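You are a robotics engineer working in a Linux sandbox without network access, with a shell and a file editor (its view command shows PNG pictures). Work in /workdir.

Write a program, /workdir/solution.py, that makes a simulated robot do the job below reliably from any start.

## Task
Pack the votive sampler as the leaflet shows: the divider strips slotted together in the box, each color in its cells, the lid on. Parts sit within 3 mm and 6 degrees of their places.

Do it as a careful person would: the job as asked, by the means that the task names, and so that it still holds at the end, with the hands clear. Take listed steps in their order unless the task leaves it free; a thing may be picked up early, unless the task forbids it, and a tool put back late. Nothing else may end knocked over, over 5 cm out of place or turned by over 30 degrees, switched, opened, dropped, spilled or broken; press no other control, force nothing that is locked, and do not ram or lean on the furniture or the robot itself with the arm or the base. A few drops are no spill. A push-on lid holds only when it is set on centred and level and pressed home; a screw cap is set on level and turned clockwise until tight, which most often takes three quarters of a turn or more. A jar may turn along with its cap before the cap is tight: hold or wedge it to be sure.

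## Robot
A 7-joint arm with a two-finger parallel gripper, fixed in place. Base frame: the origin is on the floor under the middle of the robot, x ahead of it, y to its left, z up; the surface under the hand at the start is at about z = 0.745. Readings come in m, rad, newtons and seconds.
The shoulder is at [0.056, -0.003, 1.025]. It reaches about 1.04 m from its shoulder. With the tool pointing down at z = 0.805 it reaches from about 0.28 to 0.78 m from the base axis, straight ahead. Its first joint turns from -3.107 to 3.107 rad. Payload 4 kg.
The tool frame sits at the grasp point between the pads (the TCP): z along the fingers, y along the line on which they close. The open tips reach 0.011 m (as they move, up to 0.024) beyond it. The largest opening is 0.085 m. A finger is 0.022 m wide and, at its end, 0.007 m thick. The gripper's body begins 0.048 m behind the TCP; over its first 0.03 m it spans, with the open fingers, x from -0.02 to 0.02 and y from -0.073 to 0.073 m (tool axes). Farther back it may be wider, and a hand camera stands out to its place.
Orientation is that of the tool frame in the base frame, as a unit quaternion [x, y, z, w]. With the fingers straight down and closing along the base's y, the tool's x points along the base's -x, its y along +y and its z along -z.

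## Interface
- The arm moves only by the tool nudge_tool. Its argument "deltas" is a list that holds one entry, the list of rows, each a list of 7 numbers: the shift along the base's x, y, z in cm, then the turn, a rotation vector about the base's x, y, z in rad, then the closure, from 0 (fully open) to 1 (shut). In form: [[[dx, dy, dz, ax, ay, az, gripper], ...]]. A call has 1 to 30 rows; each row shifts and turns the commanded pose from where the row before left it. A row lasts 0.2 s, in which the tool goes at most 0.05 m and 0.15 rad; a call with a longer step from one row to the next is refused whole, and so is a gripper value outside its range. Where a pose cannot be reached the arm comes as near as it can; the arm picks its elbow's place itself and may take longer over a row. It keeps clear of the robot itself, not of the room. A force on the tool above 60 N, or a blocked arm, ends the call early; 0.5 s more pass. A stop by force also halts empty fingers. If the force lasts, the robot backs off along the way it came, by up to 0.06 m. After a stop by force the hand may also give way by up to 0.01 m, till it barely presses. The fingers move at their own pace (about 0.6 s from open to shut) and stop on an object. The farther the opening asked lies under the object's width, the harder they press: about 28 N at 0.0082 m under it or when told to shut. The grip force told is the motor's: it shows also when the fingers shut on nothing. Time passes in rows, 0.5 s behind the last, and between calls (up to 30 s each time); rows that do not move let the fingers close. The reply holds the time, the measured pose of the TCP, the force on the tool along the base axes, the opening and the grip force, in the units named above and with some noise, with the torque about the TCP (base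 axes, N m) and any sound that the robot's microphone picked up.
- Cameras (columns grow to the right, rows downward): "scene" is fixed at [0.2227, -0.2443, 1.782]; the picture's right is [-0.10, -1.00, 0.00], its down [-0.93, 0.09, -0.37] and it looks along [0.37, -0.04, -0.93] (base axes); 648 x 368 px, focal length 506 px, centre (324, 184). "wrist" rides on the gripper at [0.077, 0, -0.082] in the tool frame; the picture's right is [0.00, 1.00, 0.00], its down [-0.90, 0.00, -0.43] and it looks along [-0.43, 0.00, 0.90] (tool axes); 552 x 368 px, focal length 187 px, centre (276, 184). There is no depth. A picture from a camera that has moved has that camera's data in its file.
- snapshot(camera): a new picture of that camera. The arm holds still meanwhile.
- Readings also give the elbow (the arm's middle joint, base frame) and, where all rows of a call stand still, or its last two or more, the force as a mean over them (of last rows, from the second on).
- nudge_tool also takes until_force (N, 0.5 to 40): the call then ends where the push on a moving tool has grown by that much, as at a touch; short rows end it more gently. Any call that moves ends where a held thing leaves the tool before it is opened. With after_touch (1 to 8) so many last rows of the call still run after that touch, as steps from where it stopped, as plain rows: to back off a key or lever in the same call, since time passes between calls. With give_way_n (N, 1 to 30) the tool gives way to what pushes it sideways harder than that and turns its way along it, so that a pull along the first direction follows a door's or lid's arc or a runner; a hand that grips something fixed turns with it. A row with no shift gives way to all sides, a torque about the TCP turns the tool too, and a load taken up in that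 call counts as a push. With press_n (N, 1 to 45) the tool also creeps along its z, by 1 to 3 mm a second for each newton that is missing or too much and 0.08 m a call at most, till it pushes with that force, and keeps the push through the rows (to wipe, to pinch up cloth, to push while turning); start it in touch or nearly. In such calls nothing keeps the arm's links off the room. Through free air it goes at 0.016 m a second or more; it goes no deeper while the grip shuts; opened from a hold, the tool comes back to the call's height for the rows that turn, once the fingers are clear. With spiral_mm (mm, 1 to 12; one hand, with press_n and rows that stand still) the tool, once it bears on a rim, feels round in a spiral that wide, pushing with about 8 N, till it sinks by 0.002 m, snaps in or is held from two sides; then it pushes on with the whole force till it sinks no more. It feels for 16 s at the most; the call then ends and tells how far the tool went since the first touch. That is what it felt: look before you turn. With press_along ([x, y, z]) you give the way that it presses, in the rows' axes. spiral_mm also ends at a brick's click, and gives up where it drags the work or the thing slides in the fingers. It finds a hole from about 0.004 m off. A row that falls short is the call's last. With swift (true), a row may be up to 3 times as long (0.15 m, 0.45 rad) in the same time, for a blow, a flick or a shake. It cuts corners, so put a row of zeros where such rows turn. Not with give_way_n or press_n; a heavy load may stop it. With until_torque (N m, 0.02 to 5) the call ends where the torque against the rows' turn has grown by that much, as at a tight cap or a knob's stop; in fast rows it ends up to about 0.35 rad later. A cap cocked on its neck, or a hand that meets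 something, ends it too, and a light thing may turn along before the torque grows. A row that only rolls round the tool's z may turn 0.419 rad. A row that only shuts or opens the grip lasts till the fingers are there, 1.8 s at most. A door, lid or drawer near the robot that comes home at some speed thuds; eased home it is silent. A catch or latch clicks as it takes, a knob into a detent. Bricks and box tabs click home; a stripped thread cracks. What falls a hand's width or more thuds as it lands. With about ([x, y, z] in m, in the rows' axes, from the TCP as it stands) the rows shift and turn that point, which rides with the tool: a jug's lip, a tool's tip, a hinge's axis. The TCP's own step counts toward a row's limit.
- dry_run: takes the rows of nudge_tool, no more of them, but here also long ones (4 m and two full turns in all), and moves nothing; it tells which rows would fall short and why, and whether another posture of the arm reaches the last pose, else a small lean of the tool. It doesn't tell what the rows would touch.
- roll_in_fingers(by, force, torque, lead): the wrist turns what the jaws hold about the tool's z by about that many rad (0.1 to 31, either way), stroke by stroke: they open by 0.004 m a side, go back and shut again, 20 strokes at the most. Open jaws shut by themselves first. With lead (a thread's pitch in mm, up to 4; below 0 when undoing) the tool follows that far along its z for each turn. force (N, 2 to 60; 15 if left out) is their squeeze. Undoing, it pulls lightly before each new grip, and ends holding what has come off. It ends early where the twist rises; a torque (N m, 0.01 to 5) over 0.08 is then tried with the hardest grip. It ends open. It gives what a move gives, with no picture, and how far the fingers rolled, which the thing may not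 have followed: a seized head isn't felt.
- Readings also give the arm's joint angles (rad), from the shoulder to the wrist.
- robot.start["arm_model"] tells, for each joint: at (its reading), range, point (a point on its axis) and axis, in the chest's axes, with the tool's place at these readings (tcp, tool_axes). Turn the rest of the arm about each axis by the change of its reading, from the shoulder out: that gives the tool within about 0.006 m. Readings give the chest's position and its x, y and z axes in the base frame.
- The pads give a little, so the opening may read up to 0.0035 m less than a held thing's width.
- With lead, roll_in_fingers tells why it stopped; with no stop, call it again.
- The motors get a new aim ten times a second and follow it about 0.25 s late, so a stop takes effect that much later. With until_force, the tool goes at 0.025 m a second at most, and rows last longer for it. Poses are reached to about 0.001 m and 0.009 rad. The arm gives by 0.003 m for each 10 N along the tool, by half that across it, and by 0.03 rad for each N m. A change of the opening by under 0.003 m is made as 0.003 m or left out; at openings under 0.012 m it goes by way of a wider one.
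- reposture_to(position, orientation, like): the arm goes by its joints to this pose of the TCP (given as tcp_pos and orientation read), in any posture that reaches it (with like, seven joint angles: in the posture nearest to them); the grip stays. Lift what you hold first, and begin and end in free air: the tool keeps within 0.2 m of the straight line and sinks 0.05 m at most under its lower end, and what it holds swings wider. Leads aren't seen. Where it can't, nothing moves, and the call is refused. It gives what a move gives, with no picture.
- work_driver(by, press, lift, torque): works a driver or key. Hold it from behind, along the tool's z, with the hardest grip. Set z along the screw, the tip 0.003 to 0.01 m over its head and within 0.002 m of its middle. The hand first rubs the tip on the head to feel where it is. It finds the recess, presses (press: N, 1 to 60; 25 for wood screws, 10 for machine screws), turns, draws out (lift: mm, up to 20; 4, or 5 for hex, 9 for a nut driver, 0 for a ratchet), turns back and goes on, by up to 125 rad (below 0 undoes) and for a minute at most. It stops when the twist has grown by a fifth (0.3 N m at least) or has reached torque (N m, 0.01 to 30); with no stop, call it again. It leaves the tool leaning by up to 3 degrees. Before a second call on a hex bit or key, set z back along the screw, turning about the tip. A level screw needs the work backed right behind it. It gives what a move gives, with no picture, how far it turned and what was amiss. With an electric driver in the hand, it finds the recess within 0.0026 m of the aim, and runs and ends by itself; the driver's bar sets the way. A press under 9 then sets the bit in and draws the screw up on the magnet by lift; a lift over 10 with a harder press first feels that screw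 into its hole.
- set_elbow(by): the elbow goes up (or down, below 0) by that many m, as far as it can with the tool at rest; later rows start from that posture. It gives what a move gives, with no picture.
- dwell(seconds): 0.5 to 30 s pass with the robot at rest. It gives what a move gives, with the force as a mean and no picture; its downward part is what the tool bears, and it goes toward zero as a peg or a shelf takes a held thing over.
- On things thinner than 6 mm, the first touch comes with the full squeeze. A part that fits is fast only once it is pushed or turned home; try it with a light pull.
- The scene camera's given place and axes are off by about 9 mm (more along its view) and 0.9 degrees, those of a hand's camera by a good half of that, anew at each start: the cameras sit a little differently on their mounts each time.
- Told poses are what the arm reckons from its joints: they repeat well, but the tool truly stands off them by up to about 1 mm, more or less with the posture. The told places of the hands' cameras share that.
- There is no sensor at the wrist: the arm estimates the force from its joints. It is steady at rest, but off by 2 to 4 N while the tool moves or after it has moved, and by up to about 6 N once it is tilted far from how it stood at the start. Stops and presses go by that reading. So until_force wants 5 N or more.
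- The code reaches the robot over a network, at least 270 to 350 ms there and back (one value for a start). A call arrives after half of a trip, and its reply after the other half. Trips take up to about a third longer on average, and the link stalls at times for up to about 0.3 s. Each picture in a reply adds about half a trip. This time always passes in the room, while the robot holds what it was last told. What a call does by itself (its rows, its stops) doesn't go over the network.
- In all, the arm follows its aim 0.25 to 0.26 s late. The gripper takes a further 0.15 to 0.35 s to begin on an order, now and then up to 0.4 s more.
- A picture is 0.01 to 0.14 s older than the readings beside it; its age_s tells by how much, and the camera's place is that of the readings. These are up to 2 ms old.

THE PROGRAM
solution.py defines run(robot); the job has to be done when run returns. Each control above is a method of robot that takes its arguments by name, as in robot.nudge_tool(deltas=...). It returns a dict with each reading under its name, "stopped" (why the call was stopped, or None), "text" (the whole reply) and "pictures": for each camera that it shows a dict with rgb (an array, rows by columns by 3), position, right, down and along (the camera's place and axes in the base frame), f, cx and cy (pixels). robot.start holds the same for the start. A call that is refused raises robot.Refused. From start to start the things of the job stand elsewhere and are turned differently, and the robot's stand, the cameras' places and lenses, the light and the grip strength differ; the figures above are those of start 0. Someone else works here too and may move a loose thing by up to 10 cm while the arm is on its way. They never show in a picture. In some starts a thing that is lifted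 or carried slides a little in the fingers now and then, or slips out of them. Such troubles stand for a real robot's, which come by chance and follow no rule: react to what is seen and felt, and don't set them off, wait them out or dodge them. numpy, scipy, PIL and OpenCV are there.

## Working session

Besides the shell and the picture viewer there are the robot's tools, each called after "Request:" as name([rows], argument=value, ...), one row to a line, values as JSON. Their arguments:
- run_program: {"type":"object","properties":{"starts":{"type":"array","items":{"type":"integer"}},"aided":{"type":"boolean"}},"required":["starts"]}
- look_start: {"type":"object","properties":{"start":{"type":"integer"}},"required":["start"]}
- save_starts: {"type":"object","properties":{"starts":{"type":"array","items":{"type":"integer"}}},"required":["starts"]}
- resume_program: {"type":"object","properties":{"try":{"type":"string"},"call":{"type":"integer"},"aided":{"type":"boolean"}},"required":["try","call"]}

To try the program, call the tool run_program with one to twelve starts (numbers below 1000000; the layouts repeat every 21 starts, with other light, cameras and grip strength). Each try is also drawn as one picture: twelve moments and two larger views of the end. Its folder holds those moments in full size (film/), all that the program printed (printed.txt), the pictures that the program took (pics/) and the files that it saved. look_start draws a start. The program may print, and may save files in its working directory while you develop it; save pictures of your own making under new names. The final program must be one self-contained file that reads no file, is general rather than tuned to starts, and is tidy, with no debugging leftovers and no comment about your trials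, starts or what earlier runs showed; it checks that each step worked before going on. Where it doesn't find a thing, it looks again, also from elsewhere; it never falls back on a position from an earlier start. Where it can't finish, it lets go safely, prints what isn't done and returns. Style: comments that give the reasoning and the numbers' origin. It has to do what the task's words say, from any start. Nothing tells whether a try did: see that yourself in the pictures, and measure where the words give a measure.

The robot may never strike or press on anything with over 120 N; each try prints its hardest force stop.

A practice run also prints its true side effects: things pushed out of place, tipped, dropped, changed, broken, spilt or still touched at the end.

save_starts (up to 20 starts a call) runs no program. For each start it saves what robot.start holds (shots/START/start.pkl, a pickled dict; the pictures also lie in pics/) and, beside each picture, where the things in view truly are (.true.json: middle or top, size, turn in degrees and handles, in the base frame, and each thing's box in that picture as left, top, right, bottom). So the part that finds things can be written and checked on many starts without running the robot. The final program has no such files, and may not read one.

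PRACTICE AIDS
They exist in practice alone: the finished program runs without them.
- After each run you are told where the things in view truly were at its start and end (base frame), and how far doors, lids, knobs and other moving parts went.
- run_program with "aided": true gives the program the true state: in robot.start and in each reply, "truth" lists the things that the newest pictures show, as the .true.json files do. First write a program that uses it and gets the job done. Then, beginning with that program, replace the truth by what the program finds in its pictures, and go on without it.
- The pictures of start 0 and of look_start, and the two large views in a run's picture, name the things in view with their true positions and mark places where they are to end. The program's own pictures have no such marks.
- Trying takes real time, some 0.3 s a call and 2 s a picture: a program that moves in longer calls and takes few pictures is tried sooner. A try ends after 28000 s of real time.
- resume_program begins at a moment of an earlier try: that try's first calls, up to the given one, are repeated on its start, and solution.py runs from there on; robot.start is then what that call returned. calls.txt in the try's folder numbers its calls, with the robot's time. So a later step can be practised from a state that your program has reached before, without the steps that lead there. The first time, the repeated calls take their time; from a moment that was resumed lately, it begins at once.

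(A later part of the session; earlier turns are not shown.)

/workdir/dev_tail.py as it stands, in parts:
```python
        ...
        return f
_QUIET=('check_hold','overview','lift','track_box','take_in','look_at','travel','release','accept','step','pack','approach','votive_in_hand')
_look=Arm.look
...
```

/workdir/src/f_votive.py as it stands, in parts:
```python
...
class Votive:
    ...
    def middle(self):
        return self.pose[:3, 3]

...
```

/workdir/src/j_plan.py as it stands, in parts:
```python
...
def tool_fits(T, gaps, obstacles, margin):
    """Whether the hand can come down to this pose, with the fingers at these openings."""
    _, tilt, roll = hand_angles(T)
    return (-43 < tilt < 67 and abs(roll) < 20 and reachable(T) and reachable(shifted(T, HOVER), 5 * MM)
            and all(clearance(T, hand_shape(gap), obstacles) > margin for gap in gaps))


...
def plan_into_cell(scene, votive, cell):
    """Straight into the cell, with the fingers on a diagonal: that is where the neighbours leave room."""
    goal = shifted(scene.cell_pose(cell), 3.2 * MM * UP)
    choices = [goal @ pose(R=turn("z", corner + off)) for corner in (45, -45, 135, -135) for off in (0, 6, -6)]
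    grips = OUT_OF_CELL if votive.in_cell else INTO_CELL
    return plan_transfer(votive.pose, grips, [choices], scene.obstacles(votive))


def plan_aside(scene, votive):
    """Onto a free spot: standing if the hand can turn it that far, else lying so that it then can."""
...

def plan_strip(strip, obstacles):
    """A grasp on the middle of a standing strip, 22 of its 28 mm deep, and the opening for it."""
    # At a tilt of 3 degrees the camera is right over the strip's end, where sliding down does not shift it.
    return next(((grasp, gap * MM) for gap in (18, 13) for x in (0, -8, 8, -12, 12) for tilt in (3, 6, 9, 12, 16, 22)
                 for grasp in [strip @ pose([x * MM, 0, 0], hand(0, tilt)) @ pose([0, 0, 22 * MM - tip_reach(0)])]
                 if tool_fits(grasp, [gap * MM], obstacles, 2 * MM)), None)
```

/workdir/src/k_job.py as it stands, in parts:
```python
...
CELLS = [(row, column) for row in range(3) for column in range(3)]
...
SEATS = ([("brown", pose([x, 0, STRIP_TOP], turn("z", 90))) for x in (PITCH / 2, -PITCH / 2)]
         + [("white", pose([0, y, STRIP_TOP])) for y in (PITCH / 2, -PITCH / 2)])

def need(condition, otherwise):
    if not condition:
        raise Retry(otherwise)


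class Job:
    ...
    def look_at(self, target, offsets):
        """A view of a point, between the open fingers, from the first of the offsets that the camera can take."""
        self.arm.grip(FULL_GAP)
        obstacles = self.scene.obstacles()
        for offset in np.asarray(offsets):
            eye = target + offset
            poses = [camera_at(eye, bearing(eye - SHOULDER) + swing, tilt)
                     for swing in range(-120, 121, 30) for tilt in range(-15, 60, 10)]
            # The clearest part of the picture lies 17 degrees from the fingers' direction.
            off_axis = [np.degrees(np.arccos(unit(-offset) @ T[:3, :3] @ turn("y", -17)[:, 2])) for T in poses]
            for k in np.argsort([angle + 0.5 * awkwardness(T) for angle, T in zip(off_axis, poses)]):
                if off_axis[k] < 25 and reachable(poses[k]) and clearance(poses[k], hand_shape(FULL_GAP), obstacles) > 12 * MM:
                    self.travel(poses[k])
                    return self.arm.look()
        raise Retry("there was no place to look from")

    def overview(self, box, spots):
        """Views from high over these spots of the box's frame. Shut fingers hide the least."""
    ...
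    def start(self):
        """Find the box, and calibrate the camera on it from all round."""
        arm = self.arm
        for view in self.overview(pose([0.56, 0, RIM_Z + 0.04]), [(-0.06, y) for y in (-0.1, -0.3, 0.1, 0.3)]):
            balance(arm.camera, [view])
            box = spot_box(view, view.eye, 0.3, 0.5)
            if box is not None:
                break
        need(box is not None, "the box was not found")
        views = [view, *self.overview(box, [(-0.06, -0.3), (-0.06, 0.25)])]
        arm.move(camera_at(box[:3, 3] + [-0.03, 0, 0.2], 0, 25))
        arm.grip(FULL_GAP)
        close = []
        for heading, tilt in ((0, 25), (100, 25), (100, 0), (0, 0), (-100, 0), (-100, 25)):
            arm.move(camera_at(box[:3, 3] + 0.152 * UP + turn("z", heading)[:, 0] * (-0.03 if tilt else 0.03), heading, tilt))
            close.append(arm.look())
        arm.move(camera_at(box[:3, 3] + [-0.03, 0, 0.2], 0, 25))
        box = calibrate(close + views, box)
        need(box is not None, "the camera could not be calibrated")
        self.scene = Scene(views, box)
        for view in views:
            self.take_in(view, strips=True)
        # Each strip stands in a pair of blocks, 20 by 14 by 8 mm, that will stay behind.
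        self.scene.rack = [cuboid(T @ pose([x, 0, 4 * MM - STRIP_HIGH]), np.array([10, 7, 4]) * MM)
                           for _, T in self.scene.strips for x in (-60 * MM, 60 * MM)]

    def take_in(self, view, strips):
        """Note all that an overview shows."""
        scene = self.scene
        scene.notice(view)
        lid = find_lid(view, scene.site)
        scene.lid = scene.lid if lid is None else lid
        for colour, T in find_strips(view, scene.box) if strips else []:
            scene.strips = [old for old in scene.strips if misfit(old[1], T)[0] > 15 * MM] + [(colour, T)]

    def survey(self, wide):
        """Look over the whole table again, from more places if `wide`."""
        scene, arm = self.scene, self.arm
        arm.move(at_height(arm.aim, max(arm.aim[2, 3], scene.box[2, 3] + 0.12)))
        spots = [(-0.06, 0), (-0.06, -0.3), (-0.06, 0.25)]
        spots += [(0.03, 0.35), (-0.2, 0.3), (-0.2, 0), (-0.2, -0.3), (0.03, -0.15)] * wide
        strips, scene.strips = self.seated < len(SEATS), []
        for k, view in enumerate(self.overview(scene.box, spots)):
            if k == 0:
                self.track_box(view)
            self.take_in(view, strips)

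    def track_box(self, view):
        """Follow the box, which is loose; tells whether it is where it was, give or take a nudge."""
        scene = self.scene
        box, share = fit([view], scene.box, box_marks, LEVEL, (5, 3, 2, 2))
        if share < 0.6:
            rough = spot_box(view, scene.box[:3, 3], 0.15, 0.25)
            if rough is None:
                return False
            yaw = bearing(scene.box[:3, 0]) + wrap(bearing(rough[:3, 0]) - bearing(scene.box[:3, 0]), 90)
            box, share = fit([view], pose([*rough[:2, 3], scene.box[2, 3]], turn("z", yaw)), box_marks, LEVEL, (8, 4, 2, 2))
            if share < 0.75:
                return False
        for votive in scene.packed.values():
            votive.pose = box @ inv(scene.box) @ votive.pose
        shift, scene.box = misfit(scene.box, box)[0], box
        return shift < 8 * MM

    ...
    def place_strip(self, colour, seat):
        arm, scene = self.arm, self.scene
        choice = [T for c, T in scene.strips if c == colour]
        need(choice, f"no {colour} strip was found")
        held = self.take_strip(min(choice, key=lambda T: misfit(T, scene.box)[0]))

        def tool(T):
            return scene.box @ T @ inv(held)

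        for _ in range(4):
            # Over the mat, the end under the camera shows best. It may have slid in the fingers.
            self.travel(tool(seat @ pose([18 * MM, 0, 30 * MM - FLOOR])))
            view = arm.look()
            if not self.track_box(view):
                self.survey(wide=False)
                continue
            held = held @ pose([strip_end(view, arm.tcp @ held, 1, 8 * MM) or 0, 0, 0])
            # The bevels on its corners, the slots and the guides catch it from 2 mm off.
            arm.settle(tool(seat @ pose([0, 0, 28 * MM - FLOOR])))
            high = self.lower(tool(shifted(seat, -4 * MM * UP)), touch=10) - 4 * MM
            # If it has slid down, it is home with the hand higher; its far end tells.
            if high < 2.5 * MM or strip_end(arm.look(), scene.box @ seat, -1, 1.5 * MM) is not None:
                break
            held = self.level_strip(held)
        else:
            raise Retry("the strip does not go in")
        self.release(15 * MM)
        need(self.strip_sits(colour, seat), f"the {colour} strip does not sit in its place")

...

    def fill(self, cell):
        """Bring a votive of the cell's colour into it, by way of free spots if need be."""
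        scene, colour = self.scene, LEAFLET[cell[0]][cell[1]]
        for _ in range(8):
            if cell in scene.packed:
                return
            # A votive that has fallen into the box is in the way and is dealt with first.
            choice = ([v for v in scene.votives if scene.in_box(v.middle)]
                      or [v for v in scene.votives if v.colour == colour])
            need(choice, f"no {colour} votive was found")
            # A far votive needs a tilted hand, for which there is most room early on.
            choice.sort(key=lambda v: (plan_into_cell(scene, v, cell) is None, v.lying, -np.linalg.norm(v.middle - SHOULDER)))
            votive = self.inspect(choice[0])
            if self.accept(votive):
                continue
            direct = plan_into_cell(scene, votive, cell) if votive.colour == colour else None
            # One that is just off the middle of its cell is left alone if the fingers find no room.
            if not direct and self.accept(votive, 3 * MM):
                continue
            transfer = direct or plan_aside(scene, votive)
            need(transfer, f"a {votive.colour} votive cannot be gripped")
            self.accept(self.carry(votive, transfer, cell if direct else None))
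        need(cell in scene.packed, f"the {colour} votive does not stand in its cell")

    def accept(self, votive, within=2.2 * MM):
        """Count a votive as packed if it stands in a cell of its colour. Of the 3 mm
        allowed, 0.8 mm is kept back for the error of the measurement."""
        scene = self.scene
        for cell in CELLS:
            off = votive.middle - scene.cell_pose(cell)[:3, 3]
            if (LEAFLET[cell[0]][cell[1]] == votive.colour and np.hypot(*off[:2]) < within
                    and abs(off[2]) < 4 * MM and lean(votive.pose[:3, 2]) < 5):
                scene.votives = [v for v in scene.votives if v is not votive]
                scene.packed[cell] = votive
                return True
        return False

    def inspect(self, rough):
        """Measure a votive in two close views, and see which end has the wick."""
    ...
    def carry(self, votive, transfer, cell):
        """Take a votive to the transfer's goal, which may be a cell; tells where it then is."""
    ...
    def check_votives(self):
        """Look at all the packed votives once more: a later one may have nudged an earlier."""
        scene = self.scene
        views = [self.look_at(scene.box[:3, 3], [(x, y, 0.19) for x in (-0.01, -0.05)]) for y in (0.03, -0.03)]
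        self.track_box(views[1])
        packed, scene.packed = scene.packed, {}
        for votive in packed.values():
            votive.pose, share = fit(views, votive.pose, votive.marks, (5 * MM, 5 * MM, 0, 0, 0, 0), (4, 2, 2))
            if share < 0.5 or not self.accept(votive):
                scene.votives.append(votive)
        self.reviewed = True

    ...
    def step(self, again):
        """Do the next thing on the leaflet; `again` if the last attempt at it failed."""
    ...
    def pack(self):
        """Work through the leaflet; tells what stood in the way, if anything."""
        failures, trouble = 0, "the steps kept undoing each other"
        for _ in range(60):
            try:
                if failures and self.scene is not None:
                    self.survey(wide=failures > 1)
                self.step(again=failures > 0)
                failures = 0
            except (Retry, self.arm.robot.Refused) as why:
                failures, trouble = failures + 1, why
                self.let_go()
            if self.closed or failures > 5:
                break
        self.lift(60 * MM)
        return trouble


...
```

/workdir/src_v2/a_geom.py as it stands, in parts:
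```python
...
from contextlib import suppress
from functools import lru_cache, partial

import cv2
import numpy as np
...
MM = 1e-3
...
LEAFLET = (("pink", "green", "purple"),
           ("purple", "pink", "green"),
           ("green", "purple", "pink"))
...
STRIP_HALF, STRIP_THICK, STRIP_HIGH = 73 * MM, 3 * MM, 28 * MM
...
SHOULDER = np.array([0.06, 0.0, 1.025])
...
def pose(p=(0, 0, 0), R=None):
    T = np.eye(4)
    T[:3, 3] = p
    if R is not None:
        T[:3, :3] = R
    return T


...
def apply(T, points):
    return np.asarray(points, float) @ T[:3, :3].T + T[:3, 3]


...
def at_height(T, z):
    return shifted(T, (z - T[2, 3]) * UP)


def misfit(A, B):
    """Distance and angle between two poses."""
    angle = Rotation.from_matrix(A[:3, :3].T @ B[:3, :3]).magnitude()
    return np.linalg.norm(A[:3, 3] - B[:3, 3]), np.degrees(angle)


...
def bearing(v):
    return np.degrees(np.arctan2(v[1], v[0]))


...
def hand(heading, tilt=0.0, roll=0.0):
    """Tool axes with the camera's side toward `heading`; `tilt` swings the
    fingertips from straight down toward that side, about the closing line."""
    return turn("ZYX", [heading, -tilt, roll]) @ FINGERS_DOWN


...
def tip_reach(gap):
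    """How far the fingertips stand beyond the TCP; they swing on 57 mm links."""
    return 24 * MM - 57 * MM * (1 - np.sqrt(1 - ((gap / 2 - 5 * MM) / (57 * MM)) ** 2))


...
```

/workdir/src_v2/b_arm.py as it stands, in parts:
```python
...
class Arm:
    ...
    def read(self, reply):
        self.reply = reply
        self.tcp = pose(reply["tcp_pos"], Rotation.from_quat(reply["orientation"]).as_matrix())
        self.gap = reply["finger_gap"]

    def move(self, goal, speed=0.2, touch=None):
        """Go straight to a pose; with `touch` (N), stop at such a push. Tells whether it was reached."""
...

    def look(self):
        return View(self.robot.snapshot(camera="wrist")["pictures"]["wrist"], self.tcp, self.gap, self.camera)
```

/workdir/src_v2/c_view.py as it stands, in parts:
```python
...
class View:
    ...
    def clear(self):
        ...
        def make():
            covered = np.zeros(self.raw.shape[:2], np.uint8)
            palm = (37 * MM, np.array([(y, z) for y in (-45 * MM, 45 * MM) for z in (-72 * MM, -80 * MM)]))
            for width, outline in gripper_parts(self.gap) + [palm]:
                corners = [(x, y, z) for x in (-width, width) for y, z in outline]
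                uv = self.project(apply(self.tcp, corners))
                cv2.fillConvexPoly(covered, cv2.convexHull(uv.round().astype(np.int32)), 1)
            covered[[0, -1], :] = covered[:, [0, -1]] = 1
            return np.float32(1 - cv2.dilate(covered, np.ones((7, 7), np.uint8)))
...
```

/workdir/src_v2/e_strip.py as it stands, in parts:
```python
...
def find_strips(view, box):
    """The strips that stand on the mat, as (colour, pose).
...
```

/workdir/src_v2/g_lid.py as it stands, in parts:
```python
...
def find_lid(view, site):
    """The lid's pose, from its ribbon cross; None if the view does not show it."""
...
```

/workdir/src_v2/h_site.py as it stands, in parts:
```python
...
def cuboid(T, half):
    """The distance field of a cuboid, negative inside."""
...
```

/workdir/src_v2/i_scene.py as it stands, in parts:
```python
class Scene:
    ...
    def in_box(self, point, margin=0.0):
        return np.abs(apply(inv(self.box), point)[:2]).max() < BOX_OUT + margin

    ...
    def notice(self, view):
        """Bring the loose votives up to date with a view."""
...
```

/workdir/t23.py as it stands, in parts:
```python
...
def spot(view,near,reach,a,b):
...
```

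View /workdir/pics/a.png

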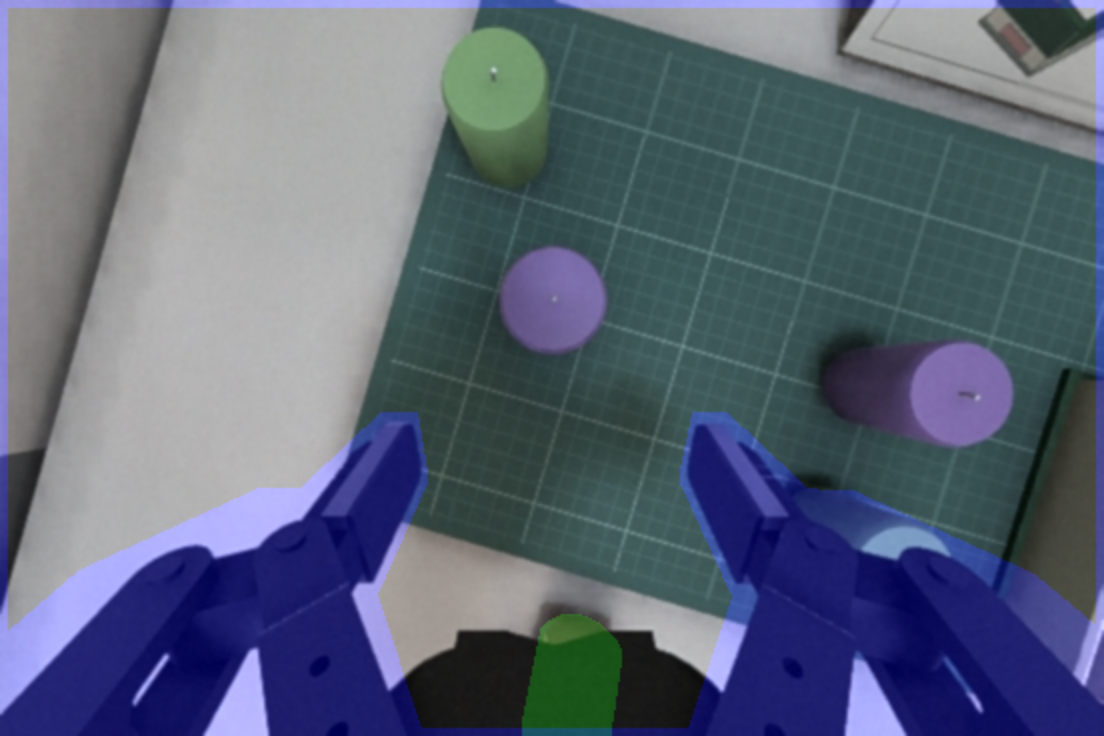

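```bash
cd /workdir && python - <<'E'
def sub(f,a,b,n=1):
    s=open(f).read(); assert s.count(a)>=1,(f,a); open(f,'w').write(s.replace(a,b,n))
def cut(f,a,b,new):
    s=open(f).read(); i=s.index(a); j=s.index(b,i) if b else len(s); open(f,'w').write(s[:i]+new+s[j:])
sub('src/c_view.py','palm = (37 * MM, np.array([(y, z) for y in (-45 * MM, 45 * MM) for z in (-72 * MM, -80 * MM)]))',
 'palm = (20 * MM, np.array([(y, z) for y in (-45 * MM, 45 * MM) for z in (-48 * MM, -78 * MM)]))')
cut('src/j_plan.py','def plan_strip',None,'''def plan_strip(strip, obstacles):
    """A grasp near the middle of a standing strip, as deep as there is room for, and the opening for it."""
    # At a tilt of 3 degrees the camera is right over the strip's end, where sliding down does not shift it.
    for (depth, gap), tilt, x in product(((22, 18), (22, 13), (17, 13), (12, 13)), (3, 6, 10, 15, 22), (0, -8, 8)):
        grasp = strip @ pose([x * MM, 0, 0], hand(0, tilt)) @ pose([0, 0, depth * MM - tip_reach(0)])
        # The fingers, 22 mm wide, have to go into the 47 mm between the other two strips.
        if x + depth * np.sin(np.radians(tilt)) < 10 and tool_fits(grasp, [gap * MM], obstacles, 2 * MM):
            return grasp, gap * MM
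    return None
''')
sub('src/a_geom.py','from functools import lru_cache, partial\n','from functools import lru_cache, partial\nfrom itertools import product\n')
sub('src/b_arm.py','''    def look(self):''','''    def untwist(self, spot):
        """Over many moves the elbow drifts to the side, and near its straight position the wrist may turn
        over; joints then run into their stops. If so, take the plain posture again, in free air at `spot`."""
        joints = np.degrees(self.reply["joint angles"])
        if abs(joints[2]) > 45 or abs(joints[4]) > 100:
            self.move(at_height(self.aim, spot[2]))
            self.move(pose(spot, self.aim[:3, :3]))
            # With the wrist nearly straight, turning it back hardly swings the tool.
            outward = bearing(spot - SHOULDER)
            self.read(self.robot.reposture_to(position=spot.tolist(),
                                              orientation=Rotation.from_matrix(hand(outward, 35)).as_quat().tolist(),
                                              like=[float(np.radians(-outward)), 0.1, 0, 2.1, 0, 0.3, 0]))
            self.aim = self.tcp

    def look(self):''')
f='src/k_job.py'
sub(f,'range(-120, 121, 30)','range(-90, 91, 30)')
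cut(f,'        for view in views:\n            self.take_in(view, strips=True)','    def track_box','''        for view in views:
            self.take_in(view)
        if not self.all_found():
            self.survey()
        # Each strip stands in a pair of blocks, 20 by 14 by 8 mm, that will stay behind.
        self.scene.rack = [cuboid(T @ pose([x, 0, 4 * MM - STRIP_HIGH]), np.array([10, 7, 4]) * MM)
                           for _, T in self.scene.strips for x in (-60 * MM, 60 * MM)]

    def take_in(self, view):
        """Note all that an overview shows."""
        scene = self.scene
        scene.notice(view)
        lid = find_lid(view, scene.site)
        scene.lid = scene.lid if lid is None else lid
        for colour, T in find_strips(view, scene.box) if self.seated < len(SEATS) else []:
            scene.strips = [old for old in scene.strips if misfit(old[1], T)[0] > 15 * MM] + [(colour, T)]

    def all_found(self):
        scene = self.scene
        return (len(scene.votives) + len(scene.packed) >= len(CELLS) and scene.lid is not None
                and len(scene.strips) + self.seated >= len(SEATS))

    def survey(self, thorough=False):
        """Look over the table again from three places, and from more if `thorough` or while anything is missing."""
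        scene, arm = self.scene, self.arm
        arm.move(at_height(arm.aim, max(arm.aim[2, 3], scene.box[2, 3] + 0.12)))
        spots = [(-0.06, 0), (-0.06, -0.3), (-0.06, 0.25),
                 (-0.2, 0.2), (-0.2, 0.45), (0.03, 0.35), (0.03, -0.15), (-0.2, -0.3), (-0.2, -0.05)]
        scene.strips = []
        for k, view in enumerate(self.overview(scene.box, spots)):
            if k == 0:
                self.track_box(view)
            self.take_in(view)
            if k >= 2 and not thorough and self.all_found():
                break

''')
sub(f,'self.survey(wide=False)','self.survey()')
cut(f,'    def fill(self, cell)','    def accept','''    def fill(self, cell):
        """Bring a votive of the cell's colour into it, or else to a free spot from where it can go there."""
        scene, colour = self.scene, LEAFLET[cell[0]][cell[1]]
        # A votive that has fallen into the box is in the way and is dealt with first.
        choice = ([v for v in scene.votives if scene.in_box(v.middle)]
                  or [v for v in scene.votives if v.colour == colour])
        need(choice, f"no {colour} votive was found")
        # A far votive needs a tilted hand, for which there is most room early on.
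        choice.sort(key=lambda v: (plan_into_cell(scene, v, cell) is None, v.lying, -np.linalg.norm(v.middle - SHOULDER)))
        votive = self.inspect(choice[0])
        direct = plan_into_cell(scene, votive, cell) if votive.colour == colour else None
        # One that is just off the middle of its cell is left alone if the fingers find no room.
        if not self.accept(votive, CENTRED if direct else 3 * MM):
            transfer = direct or plan_aside(scene, votive)
            need(transfer, f"a {votive.colour} votive cannot be gripped")
            self.accept(self.carry(votive, transfer, cell if direct else None), CENTRED)

''')
sub(f,'''    def accept(self, votive, within=2.2 * MM):
        """Count a votive as packed if it stands in a cell of its colour. Of the 3 mm
        allowed, 0.8 mm is kept back for the error of the measurement."""''','''    def accept(self, votive, within):
        """Count a votive as packed if it stands in a cell of its colour, this near to the middle."""''')
sub(f,'not self.accept(votive):\n                scene.votives.append','not self.accept(votive, CENTRED):\n                scene.votives.append')
sub(f,'''

def need(''','''CENTRED = 2.2 * MM              # of the 3 mm allowed, 0.8 mm is kept back for the error of the measurement


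def need(''')
cut(f,'        for _ in range(60):','            except (Retry','''        for _ in range(50):
            try:
                if self.scene is not None:
                    self.arm.untwist(apply(self.scene.box, [-0.08, 0, 0.22]))
                    if failures:
                        self.survey(thorough=failures > 1)
                self.step(again=failures > 0)
                failures = 0
''')
E
grep -n "CENTRED =" -B4 -A3 src/k_job.py; sed -i "s/_QUIET=('check_hold'/_QUIET=('all_found','check_hold'/" dev_tail.py; ./build.sh dev
```

```text
4-CELLS = [(row, column) for row in range(3) for column in range(3)]
5-STRIP_TOP = FLOOR + STRIP_HIGH
6-SEATS = ([("brown", pose([x, 0, STRIP_TOP], turn("z", 90))) for x in (PITCH / 2, -PITCH / 2)]
7-         + [("white", pose([0, y, STRIP_TOP])) for y in (PITCH / 2, -PITCH / 2)])
8:CENTRED = 2.2 * MM              # of the 3 mm allowed, 0.8 mm is kept back for the error of the measurement
9-
10-
11-def need(condition, otherwise):
1547 solution.py
```

Request:
run_program(starts=[12,13,15,16,17,18,19], aided=true)

```text
start 12: the program ran to its end; ended at 689 s after 410 calls; force stops 0; side effects: none; picture: runs/014_start12/film.png
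truly, at the start (base frame, m): brown divider strip middle [0.615, -0.378, 0.768], turned 0.0 degrees; white divider strip middle [0.615, -0.411, 0.768], turned 0.0 degrees; brown divider strip middle [0.615, -0.444, 0.768], turned 0.0 degrees; white divider strip middle [0.615, -0.477, 0.768], turned 0.0 degrees; pink votive middle [0.544, 0.041, 0.779], turned 97.0 degrees; pink votive middle [0.661, -0.048, 0.779], turned -15.0 degrees; pink votive middle [0.462, 0.094, 0.773], turned -133.0 degrees; green votive middle [0.628, 0.089, 0.779], turned 139.0 degrees; green votive middle [0.725, -0.309, 0.779], turned -46.0 degrees; green votive middle [0.757, 0.049, 0.779], turned 17.0 degrees; purple votive middle [0.38, 0.006, 0.77], turned 46.0 degrees; purple votive middle [0.615, -0.125, 0.779], turned -90.0 degrees; purple votive middle [0.733, -0.109, 0.779], turned -143.0 degrees; window lid middle [0.597, -0.625, 0.794], turned 51.0 degrees; sampler box middle [0.58, -0.26, 0.771], turned -90.0 degrees; sampler packing board middle [0.625, -0.26, 0.754], turned -90.0 degrees
truly, at the end (base frame, m): brown divider strip middle [0.605, -0.26, 0.772], turned 90.0 degrees; white divider strip middle [0.58, -0.235, 0.772], turned 0.0 degrees; brown divider strip middle [0.555, -0.26, 0.772], turned 90.0 degrees; white divider strip middle [0.58, -0.285, 0.772], turned 0.0 degrees; pink votive middle [0.581, -0.261, 0.783], turned 53.0 degrees; pink votive middle [0.63, -0.21, 0.783], turned -54.0 degrees; pink votive middle [0.53, -0.311, 0.783], turned -180.0 degrees; green votive middle [0.531, -0.211, 0.783], turned 85.0 degrees; green votive middle [0.631, -0.26, 0.783], turned -60.0 degrees; green votive middle [0.581, -0.311, 0.783], turned -28.0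 degrees; purple votive middle [0.53, -0.261, 0.783], turned 0.0 degrees; purple votive middle [0.581, -0.21, 0.783], turned -115.0 degrees; purple votive middle [0.631, -0.309, 0.783], turned -174.0 degrees; window lid middle [0.581, -0.26, 0.798], turned 90.0 degrees; sampler box middle [0.58, -0.26, 0.771], turned -90.0 degrees; sampler packing board middle [0.625, -0.26, 0.754], turned -90.0 degrees
The sampler is packed.

start 13: the program ran to its end; ended at 956 s after 545 calls; force stops 0; side effects: none; picture: runs/014_start13/film.png
truly, at the start (base frame, m): brown divider strip middle [0.665, -0.278, 0.768], turned 0.0 degrees; white divider strip middle [0.665, -0.311, 0.768], turned 0.0 degrees; brown divider strip middle [0.665, -0.344, 0.768], turned 0.0 degrees; white divider strip middle [0.665, -0.377, 0.768], turned 0.0 degrees; pink votive middle [0.661, 0.123, 0.779], turned -54.0 degrees; pink votive middle [0.665, 0.05, 0.779], turned -90.0 degrees; pink votive middle [0.438, 0.163, 0.77], turned -141.0 degrees; green votive middle [0.479, 0.05, 0.765], turned 82.0 degrees; green votive middle [0.787, -0.085, 0.779], turned -90.0 degrees; green votive middle [0.702, 0.219, 0.779], turned 105.0 degrees; purple votive middle [0.47, -0.156, 0.77], turned 12.0 degrees; purple votive middle [0.789, -0.176, 0.779], turned 132.0 degrees; purple votive middle [0.791, 0.035, 0.779], turned 103.0 degrees; window lid middle [0.637, -0.579, 0.794], turned 45.0 degrees; sampler box middle [0.63, -0.16, 0.771], turned -90.0 degrees
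truly, at the end (base frame, m): brown divider strip middle [0.653, -0.16, 0.772], turned 90.0 degrees; white divider strip middle [0.628, -0.135, 0.772], turned 0.0 degrees; brown divider strip middle [0.603, -0.16, 0.772], turned 90.0 degrees; white divider strip middle [0.629, -0.185, 0.772], turned 0.0 degrees; pink votive middle [0.679, -0.11, 0.783], turned -2.0 degrees; pink votive middle [0.628, -0.16, 0.783], turned -135.0 degrees; pink votive middle [0.579, -0.21, 0.783], turned 144.0 degrees; green votive middle [0.578, -0.11, 0.783], turned 15.0 degrees; green votive middle [0.678, -0.159, 0.783], turned -140.0 degrees; green votive middle [0.629, -0.21, 0.783], turned 45.0 degrees; purple votive middle [0.58, -0.16, 0.783], turned -18.0 degrees; purple votive middle [0.678, -0.21, 0.783], turned 102.0 degrees; purple votive middle [0.629, -0.11, 0.783], turned 62.0 degrees; window lid middle [0.628, -0.159, 0.798], turned 90.0 degrees; sampler box middle [0.628, -0.16, 0.771], turned -90.0 degrees; sampler packing board middle [0.675, -0.16, 0.754], turned -90.0 degrees
place_strip 70 the brown strip does not sit in its place
place_strip 92 no brown strip was found
place_strip 117 no brown strip was found
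The sampler is packed.

start 15: the program ran to its end; ended at 705 s after 419 calls; force stops 0; side effects: none; picture: runs/014_start15/film.png
truly, at the start (base frame, m): brown divider strip middle [0.665, -0.228, 0.768], turned 0.0 degrees; white divider strip middle [0.665, -0.261, 0.768], turned 0.0 degrees; brown divider strip middle [0.665, -0.294, 0.768], turned 0.0 degrees; white divider strip middle [0.665, -0.327, 0.768], turned 0.0 degrees; pink votive middle [0.656, 0.238, 0.779], turned -137.0 degrees; pink votive middle [0.637, 0.082, 0.779], turned 4.0 degrees; pink votive middle [0.572, 0.273, 0.779], turned -98.0 degrees; green votive middle [0.559, 0.089, 0.779], turned 48.0 degrees; green votive middle [0.78, -0.14, 0.779], turned 115.0 degrees; green votive middle [0.773, 0.181, 0.779], turned -91.0 degrees; purple votive middle [0.368, 0.143, 0.77], turned -33.0 degrees; purple votive middle [0.665, 0.025, 0.779], turned -90.0 degrees; purple votive middle [0.74, 0.1, 0.779], turned -90.0 degrees; window lid middle [0.624, -0.527, 0.794], turned -111.0 degrees; sampler box middle [0.63, -0.11, 0.771], turned -90.0 degrees; sampler packing board middle [0.675, -0.11, 0.754], turned -90.0 degrees
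truly, at the end (base frame, m): brown divider strip middle [0.655, -0.111, 0.772], turned 90.0 degrees; white divider strip middle [0.63, -0.086, 0.772], turned -1.0 degrees; brown divider strip middle [0.605, -0.11, 0.772], turned 90.0 degrees; white divider strip middle [0.63, -0.135, 0.772], turned -1.0 degrees; pink votive middle [0.68, -0.061, 0.783], turned 168.0 degrees; pink votive middle [0.631, -0.111, 0.783], turned -56.0 degrees; pink votive middle [0.579, -0.159, 0.783], turned -173.0 degrees; green votive middle [0.581, -0.06, 0.783], turned -6.0 degrees; green votive middle [0.631, -0.16, 0.783], turned 87.0 degrees; green votive middle [0.681, -0.11, 0.783], turned -151.0 degrees; purple votive middle [0.581, -0.111, 0.783], turned -90.0 degrees; purple votive middle [0.631, -0.061, 0.783], turned -115.0 degrees; purple votive middle [0.68, -0.162, 0.783], turned -150.0 degrees; window lid middle [0.63, -0.11, 0.798], turned -90.0 degrees; sampler box middle [0.63, -0.11, 0.771], turned -90.0 degrees; sampler packing board middle [0.675, -0.11, 0.754], turned -90.0 degrees
fill 305 the votive was moved
The sampler is packed.

start 16: the program ran to its end; ended at 1007 s after 558 calls; force stops 0; side effects: pressed on hall frame with the arm or base; picture: runs/014_start16/film.png
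truly, at the start (base frame, m): brown divider strip middle [0.665, -0.278, 0.768], turned 0.0 degrees; white divider strip middle [0.665, -0.311, 0.768], turned 0.0 degrees; brown divider strip middle [0.665, -0.344, 0.768], turned 0.0 degrees; white divider strip middle [0.665, -0.377, 0.768], turned 0.0 degrees; pink votive middle [0.552, -0.298, 0.779], turned -83.0 degrees; pink votive middle [0.754, -0.015, 0.779], turned 61.0 degrees; pink votive middle [0.638, 0.217, 0.779], turned 109.0 degrees; green votive middle [0.429, -0.104, 0.77], turned -163.0 degrees; green votive middle [0.746, -0.1, 0.779], turned 177.0 degrees; green votive middle [0.863, 0.179, 0.765], turned -99.0 degrees; purple votive middle [0.561, 0.037, 0.779], turned 124.0 degrees; purple votive middle [0.665, -0.025, 0.779], turned -90.0 degrees; purple votive middle [0.682, 0.048, 0.779], turned -72.0 degrees; window lid middle [0.675, -0.572, 0.794], turned 109.0 degrees
truly, at the end (base frame, m): brown divider strip middle [0.654, -0.16, 0.772], turned 90.0 degrees; white divider strip middle [0.629, -0.135, 0.772], turned 0.0 degrees; brown divider strip middle [0.604, -0.16, 0.772], turned 90.0 degrees; white divider strip middle [0.63, -0.185, 0.772], turned 0.0 degrees; pink votive middle [0.552, -0.298, 0.779], turned -84.0 degrees; pink votive middle [0.68, -0.11, 0.783], turned 23.0 degrees; pink votive middle [0.63, -0.16, 0.783], turned 50.0 degrees; green votive middle [0.63, -0.211, 0.783], turned 166.0 degrees; green votive middle [0.679, -0.16, 0.783], turned 146.0 degrees; green votive middle [0.597, 0.141, 0.774], turned -102.0 degrees; purple votive middle [0.561, 0.037, 0.779], turned 124.0 degrees; purple votive middle [0.63, -0.11, 0.783], turned -129.0 degrees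; purple votive middle [0.679, -0.21, 0.783], turned -117.0 degrees; window lid middle [0.675, -0.572, 0.794], turned 109.0 degrees; sampler box middle [0.629, -0.16, 0.771], turned -90.0 degrees; sampler packing board middle [0.675, -0.16, 0.754], turned -90.0 degrees
place_strip 67 the brown strip does not sit in its place
fill 348 the arm was stopped on its way
fill 380 the arm was stopped on its way
fill 423 the arm was stopped on its way
fill 465 the arm was stopped on its way
fill 506 the arm was stopped on its way
fill 550 the arm was stopped on its way
Not done, as the arm was stopped on its way: 0 strips, 3 votives and the lid are not in their places.

start 17: the program ran to its end; ended at 1111 s after 622 calls; force stops 0; side effects: pressed on hall frame with the arm or base; picture: runs/014_start17/film.png
truly, at the start (base frame, m): brown divider strip middle [0.615, -0.278, 0.768], turned 0.0 degrees; white divider strip middle [0.615, -0.311, 0.768], turned 0.0 degrees; brown divider strip middle [0.615, -0.344, 0.768], turned 0.0 degrees; white divider strip middle [0.615, -0.377, 0.768], turned 0.0 degrees; pink votive middle [0.442, 0.088, 0.77], turned 91.0 degrees; pink votive middle [0.665, 0.035, 0.779], turned -95.0 degrees; pink votive middle [0.569, 0.138, 0.779], turned 53.0 degrees; green votive middle [0.648, 0.098, 0.779], turned -79.0 degrees; green votive middle [0.714, -0.145, 0.779], turned 2.0 degrees; green votive middle [0.701, 0.175, 0.779], turned 117.0 degrees; purple votive middle [0.344, 0.051, 0.77], turned 127.0 degrees; purple votive middle [0.615, -0.025, 0.779], turned -90.0 degrees; purple votive middle [0.729, 0.037, 0.779], turned -169.0 degrees; window lid middle [0.606, -0.559, 0.794], turned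 -101.0 degrees; sampler box middle [0.58, -0.16, 0.771], turned -90.0 degrees; sampler packing board middle [0.625, -0.16, 0.754], turned -90.0 degrees
truly, at the end (base frame, m): brown divider strip middle [0.605, -0.16, 0.772], turned 90.0 degrees; white divider strip middle [0.58, -0.135, 0.772], turned 0.0 degrees; brown divider strip middle [0.555, -0.16, 0.772], turned 90.0 degrees; white divider strip middle [0.58, -0.186, 0.772], turned 0.0 degrees; pink votive middle [0.579, 0.018, 0.774], turned -110.0 degrees; pink votive middle [0.631, -0.11, 0.783], turned -149.0 degrees; pink votive middle [0.58, -0.161, 0.783], turned -4.0 degrees; green votive middle [0.531, -0.112, 0.783], turned -134.0 degrees; green votive middle [0.631, -0.161, 0.783], turned -29.0 degrees; green votive middle [0.582, -0.21, 0.783], turned 55.0 degrees; purple votive middle [0.53, -0.159, 0.783], turned 53.0 degrees; purple votive middle [0.58, -0.111, 0.783], turned -129.0 degrees; purple votive middle [0.631, -0.211, 0.783], turned 145.0 degrees; window lid middle [0.606, -0.559, 0.794], turned -101.0 degrees; sampler box middle [0.58, -0.16, 0.771], turned -90.0 degrees; sampler packing board middle [0.625, -0.16, 0.754], turned -90.0 degrees
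fill 326 no clear way was found
fill 348 no clear way was found
fill 419 it slipped out of the fingers
fill 462 the arm was stopped on its way
fill 484 the arm was stopped on its way
fill 518 the arm was stopped on its way
fill 551 the arm was stopped on its way
fill 585 the arm was stopped on its way
fill 619 the arm was stopped on its way
Not done, as the arm was stopped on its way: 0 strips, 1 votives and the lid are not in their places.

start 18: the program ran to its end; ended at 829 s after 499 calls; force stops 0; side effects: none; picture: runs/014_start18/film.png
truly, at the start (base frame, m): brown divider strip middle [0.665, -0.178, 0.768], turned 0.0 degrees; white divider strip middle [0.665, -0.211, 0.768], turned 0.0 degrees; brown divider strip middle [0.665, -0.244, 0.768], turned 0.0 degrees; white divider strip middle [0.665, -0.277, 0.768], turned 0.0 degrees; pink votive middle [0.697, 0.202, 0.779], turned 69.0 degrees; pink votive middle [0.759, 0.055, 0.779], turned 57.0 degrees; pink votive middle [0.662, 0.314, 0.779], turned 123.0 degrees; green votive middle [0.447, 0.036, 0.77], turned -102.0 degrees; green votive middle [0.789, -0.147, 0.779], turned 132.0 degrees; green votive middle [0.814, 0.207, 0.779], turned 103.0 degrees; purple votive middle [0.559, 0.276, 0.779], turned -43.0 degrees; purple votive middle [0.778, -0.06, 0.779], turned 16.0 degrees; purple votive middle [0.672, 0.086, 0.779], turned -179.0 degrees; window lid middle [0.686, -0.459, 0.794], turned -142.0 degrees
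truly, at the end (base frame, m): brown divider strip middle [0.655, -0.061, 0.772], turned 90.0 degrees; white divider strip middle [0.63, -0.036, 0.772], turned 0.0 degrees; brown divider strip middle [0.605, -0.06, 0.772], turned 90.0 degrees; white divider strip middle [0.631, -0.085, 0.772], turned 0.0 degrees; pink votive middle [0.582, -0.111, 0.783], turned 16.0 degrees; pink votive middle [0.68, -0.011, 0.783], turned 19.0 degrees; pink votive middle [0.632, -0.061, 0.783], turned 48.0 degrees; green votive middle [0.582, -0.012, 0.783], turned -138.0 degrees; green votive middle [0.631, -0.111, 0.783], turned 102.0 degrees; green votive middle [0.682, -0.06, 0.783], turned 43.0 degrees; purple votive middle [0.582, -0.061, 0.783], turned -91.0 degrees; purple votive middle [0.681, -0.111, 0.783], turned -29.0 degrees; purple votive middle [0.631, -0.012, 0.783], turned 128.0 degrees; window lid middle [0.631, -0.061, 0.798], turned -90.0 degrees; sampler box middle [0.631, -0.061, 0.771], turned -90.0 degrees; sampler packing board middle [0.675, -0.06, 0.754], turned -90.0 degrees
place_strip 70 the brown strip does not sit in its place
fill 362 the arm was stopped on its way
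The sampler is packed.

start 19: the program ran to its end; ended at 963 s after 521 calls; force stops 0; side effects: none; picture: runs/014_start19/film.png
truly, at the start (base frame, m): brown divider strip middle [0.665, -0.278, 0.768], turned 0.0 degrees; white divider strip middle [0.665, -0.311, 0.768], turned 0.0 degrees; brown divider strip middle [0.665, -0.344, 0.768], turned 0.0 degrees; white divider strip middle [0.665, -0.377, 0.768], turned 0.0 degrees; pink votive middle [0.469, 0.067, 0.77], turned -32.0 degrees; pink votive middle [0.676, 0.058, 0.779], turned 42.0 degrees; pink votive middle [0.676, 0.202, 0.779], turned 140.0 degrees; green votive middle [0.563, 0.029, 0.779], turned -31.0 degrees; green votive middle [0.786, -0.057, 0.779], turned -60.0 degrees; green votive middle [0.762, 0.141, 0.779], turned -117.0 degrees; purple votive middle [0.599, 0.168, 0.779], turned -1.0 degrees; purple votive middle [0.665, -0.025, 0.779], turned -90.0 degrees; purple votive middle [0.794, 0.064, 0.779], turned -102.0 degrees; window lid middle [0.686, -0.537, 0.794], turned -150.0 degrees; sampler box middle [0.63, -0.16, 0.771], turned -90.0 degrees
truly, at the end (base frame, m): brown divider strip middle [0.656, -0.163, 0.772], turned 90.0 degrees; white divider strip middle [0.631, -0.138, 0.772], turned -1.0 degrees; brown divider strip middle [0.606, -0.163, 0.772], turned 89.0 degrees; white divider strip middle [0.63, -0.188, 0.772], turned -1.0 degrees; pink votive middle [0.581, -0.213, 0.783], turned -91.0 degrees; pink votive middle [0.631, -0.163, 0.783], turned -3.0 degrees; pink votive middle [0.681, -0.112, 0.783], turned 86.0 degrees; green votive middle [0.582, -0.111, 0.783], turned -68.0 degrees; green votive middle [0.682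, -0.163, 0.783], turned -107.0 degrees; green votive middle [0.63, -0.212, 0.783], turned -179.0 degrees; purple votive middle [0.581, -0.162, 0.783], turned -61.0 degrees; purple votive middle [0.631, -0.113, 0.783], turned -129.0 degrees; purple votive middle [0.681, -0.212, 0.783], turned -152.0 degrees; window lid middle [0.63, -0.163, 0.798], turned -90.0 degrees; sampler box middle [0.631, -0.162, 0.771], turned -90.0 degrees; sampler packing board middle [0.675, -0.16, 0.754], turned -90.0 degrees
place_strip 72 the brown strip does not sit in its place
place_strip 96 no brown strip was found
place_strip 121 no brown strip was found
place_strip 148 no brown strip was found
The sampler is packed.
```

```bash
cd /workdir && for a in "014_start16 348" "014_start17 462" "014_start18 362"; do set -- $a; n=$(grep -n "#$2 " runs/$1/dev.log | head -1 | cut -d: -f1); sed -n "$((n-6)),$((n))p" runs/$1/dev.log | sed -E 's/^ +//; s/ M \[.*\] gap/ gap/' | cut -c1-330; echo; done; grep -n "> carry" runs/014_start16/dev.log runs/014_start17/dev.log | tail -22 | cut -c1-200 | grep -v "(.,.)"
```

```text
#345 nudge 2  t=606.9 H[606.7 140.1 799.1|-0.4 -23.5 -0.2] F [ 2.1 -1.3  1.1] gap 41.3 32.6 J [14, 67, 7, 42, -11, 94, -9] 
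move H[606.6 140.1 828.7|-0.2 -23.6 -0.0]
#346 nudge 2  t=608.6 H[606.1 140.0 828.6|-0.4 -23.5 -0.3] F [0.8 0.4 0.2] gap 41.3 33.0 J [14, 65, 7, 41, -10, 97, -9] 
move H[589.1 142.6 828.7|-15.5 65.1 0.3]
#347 nudge 14  t=612.4 H[593.2 139.0 835.8|-18.8 65.0 3.4] F [ 3.8 -1.4  1.7] gap 41.3 33.3 J [71, 63, 45, 128, -38, -35, -36] 
move H[589.1 142.6 816.4|-15.5 65.1 0.3]
#348 nudge 1  t=614.4 H[592.6 143.1 830.1|-19.5 64.7 4.0] F [ 3.5 -1.1  0.1] gap 41.3 32.5 J [68, 61, 41, 127, -41, -38, -31] STOP stopped in row 1: the arm was blocked (forearm on something outside); the commanded pose is now the measured one

#459 nudge 2  t=806.0 H[524.2 16.1 836.3|2.0 25.1 -0.4] F [-0.8  0.5  3.2] gap 85.0 0.0 J [3, 27, 1, 126, -2, 1, 1] 
move H[524.3 16.1 853.5|2.0 25.0 -0.1]
#460 nudge 1  t=807.1 H[524.0 17.0 852.9|2.0 25.1 -0.4] F [0.3 0.6 3. ] gap 85.0 0.0 J [3, 25, 1, 125, -2, 5, 1] 
move H[530.4 -160.0 853.5|0.0 10.0 0.0]
#461 nudge 5  t=809.0 H[529.9 -160.5 853.0|0.3 10.0 0.1] F [0.4 0.9 2.5] gap 85.0 0.0 J [-27, 33, -8, 103, 1, 36, 20] 
move H[490.5 61.4 853.5|-49.3 55.0 0.0]
#462 nudge 12  t=813.0 H[495.2 20.0 852.7|-44.9 48.6 1.2] F [-0.7 -0.7  5. ] gap 85.0 0.0 J [77, 55, 66, 132, -50, 3, -27] STOP stopped in row 12: the arm was blocked (forearm on something outside); the commanded pose is now the measured one

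#359 nudge 2  t=596.7 H[559.7 276.3 803.8|29.9 -0.1 0.0] F [ 0.5 -0.5  0.8] gap 42.0 23.9 J [24, 50, -8, 77, 8, 54, -4] 
move H[559.7 276.4 818.4|30.0 -0.0 0.0]
#360 nudge 2  t=597.9 H[559.8 276.6 819.0|29.9 -0.1 0.1] F [ 1.3 -0.8 -1.4] gap 42.0 23.1 J [24, 48, -8, 76, 8, 56, -4] 
move H[559.7 276.5 893.5|30.0 -0.0 0.0]
#361 nudge 3  t=600.2 H[560.1 276.2 893.8|29.9 -0.1 0.0] F [ 1.1 -1.1  0. ] gap 42.0 24.0 J [24, 43, -9, 72, 7, 66, -3] 
move H[581.2 -60.1 893.5|-45.0 -0.1 0.0]
#362 nudge 12  t=602.1 H[571.6 101.0 893.4|-8.9 -0.1 0.2] F [ 1.9 -0.8 -0.5] gap 31.9 0.0 J [11, 36, 1, 84, -1, 59, -19] STOP stopped in row 7: the held thing left the tool; the commanded pose is now the measured one

runs/014_start16/dev.log:674:  > carry  greenT[861.6 179.9 764.8|5.3 88.6 -0.0] graspH[850.8 178.9 773.8|5.3 31.4 0.0] gap 60 toH[588.1 140.5 783.1|-0.0 30.0 0.0] None
runs/014_start16/dev.log:728:  > carry  greenT[597.1 140.2 773.8|-0.2 88.6 -0.0] graspH[606.6 140.2 783.7|-0.2 -23.6 0.0] gap 60 toH[589.4 143.0 786.8|-15.0 65.0 0.0] None
runs/014_start16/dev.log:799:  > carry  greenT[596.7 140.2 773.8|-0.1 88.6 0.0] graspH[606.2 140.1 783.7|-0.1 -23.6 0.0] gap 60 toH[589.5 143.2 786.8|-15.0 65.0 0.0] None
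runs/014_start16/dev.log:894:  > carry  greenT[596.6 140.4 773.8|0.5 88.6 -0.0] graspH[606.2 140.5 783.7|0.5 -23.6 0.0] gap 60 toH[589.4 143.1 786.8|-15.0 65.0 0.0] None
runs/014_start16/dev.log:983:  > carry  greenT[596.5 141.0 773.8|1.9 88.6 -0.0] graspH[606.0 141.3 783.7|1.9 -23.6 0.0] gap 60 toH[589.4 143.3 786.8|-15.0 65.0 0.0] None
runs/014_start16/dev.log:1070:  > carry  greenT[596.9 140.8 774.6|37.0 86.0 35.5] graspH[607.3 141.0 784.5|1.4 -26.7 0.0] gap 60 toH[589.5 142.9 788.0|-15.0 60.0 0.0] None
runs/014_start16/dev.log:1161:  > carry  greenT[596.6 140.9 775.1|-83.9 51.2 -83.7] graspH[607.0 141.1 785.1|1.2 -26.1 0.0] gap 60 toH[589.8 142.9 788.0|-15.0 60.0 0.0] None
runs/014_start17/dev.log:934:  > carry  pinkT[433.3 -61.4 764.6|161.1 88.6 0.0] graspH[432.0 -60.9 775.3|-18.9 -1.4 0.0] gap 60 toH[579.0 20.6 784.3|-30.0 0.0 0.0] None
```

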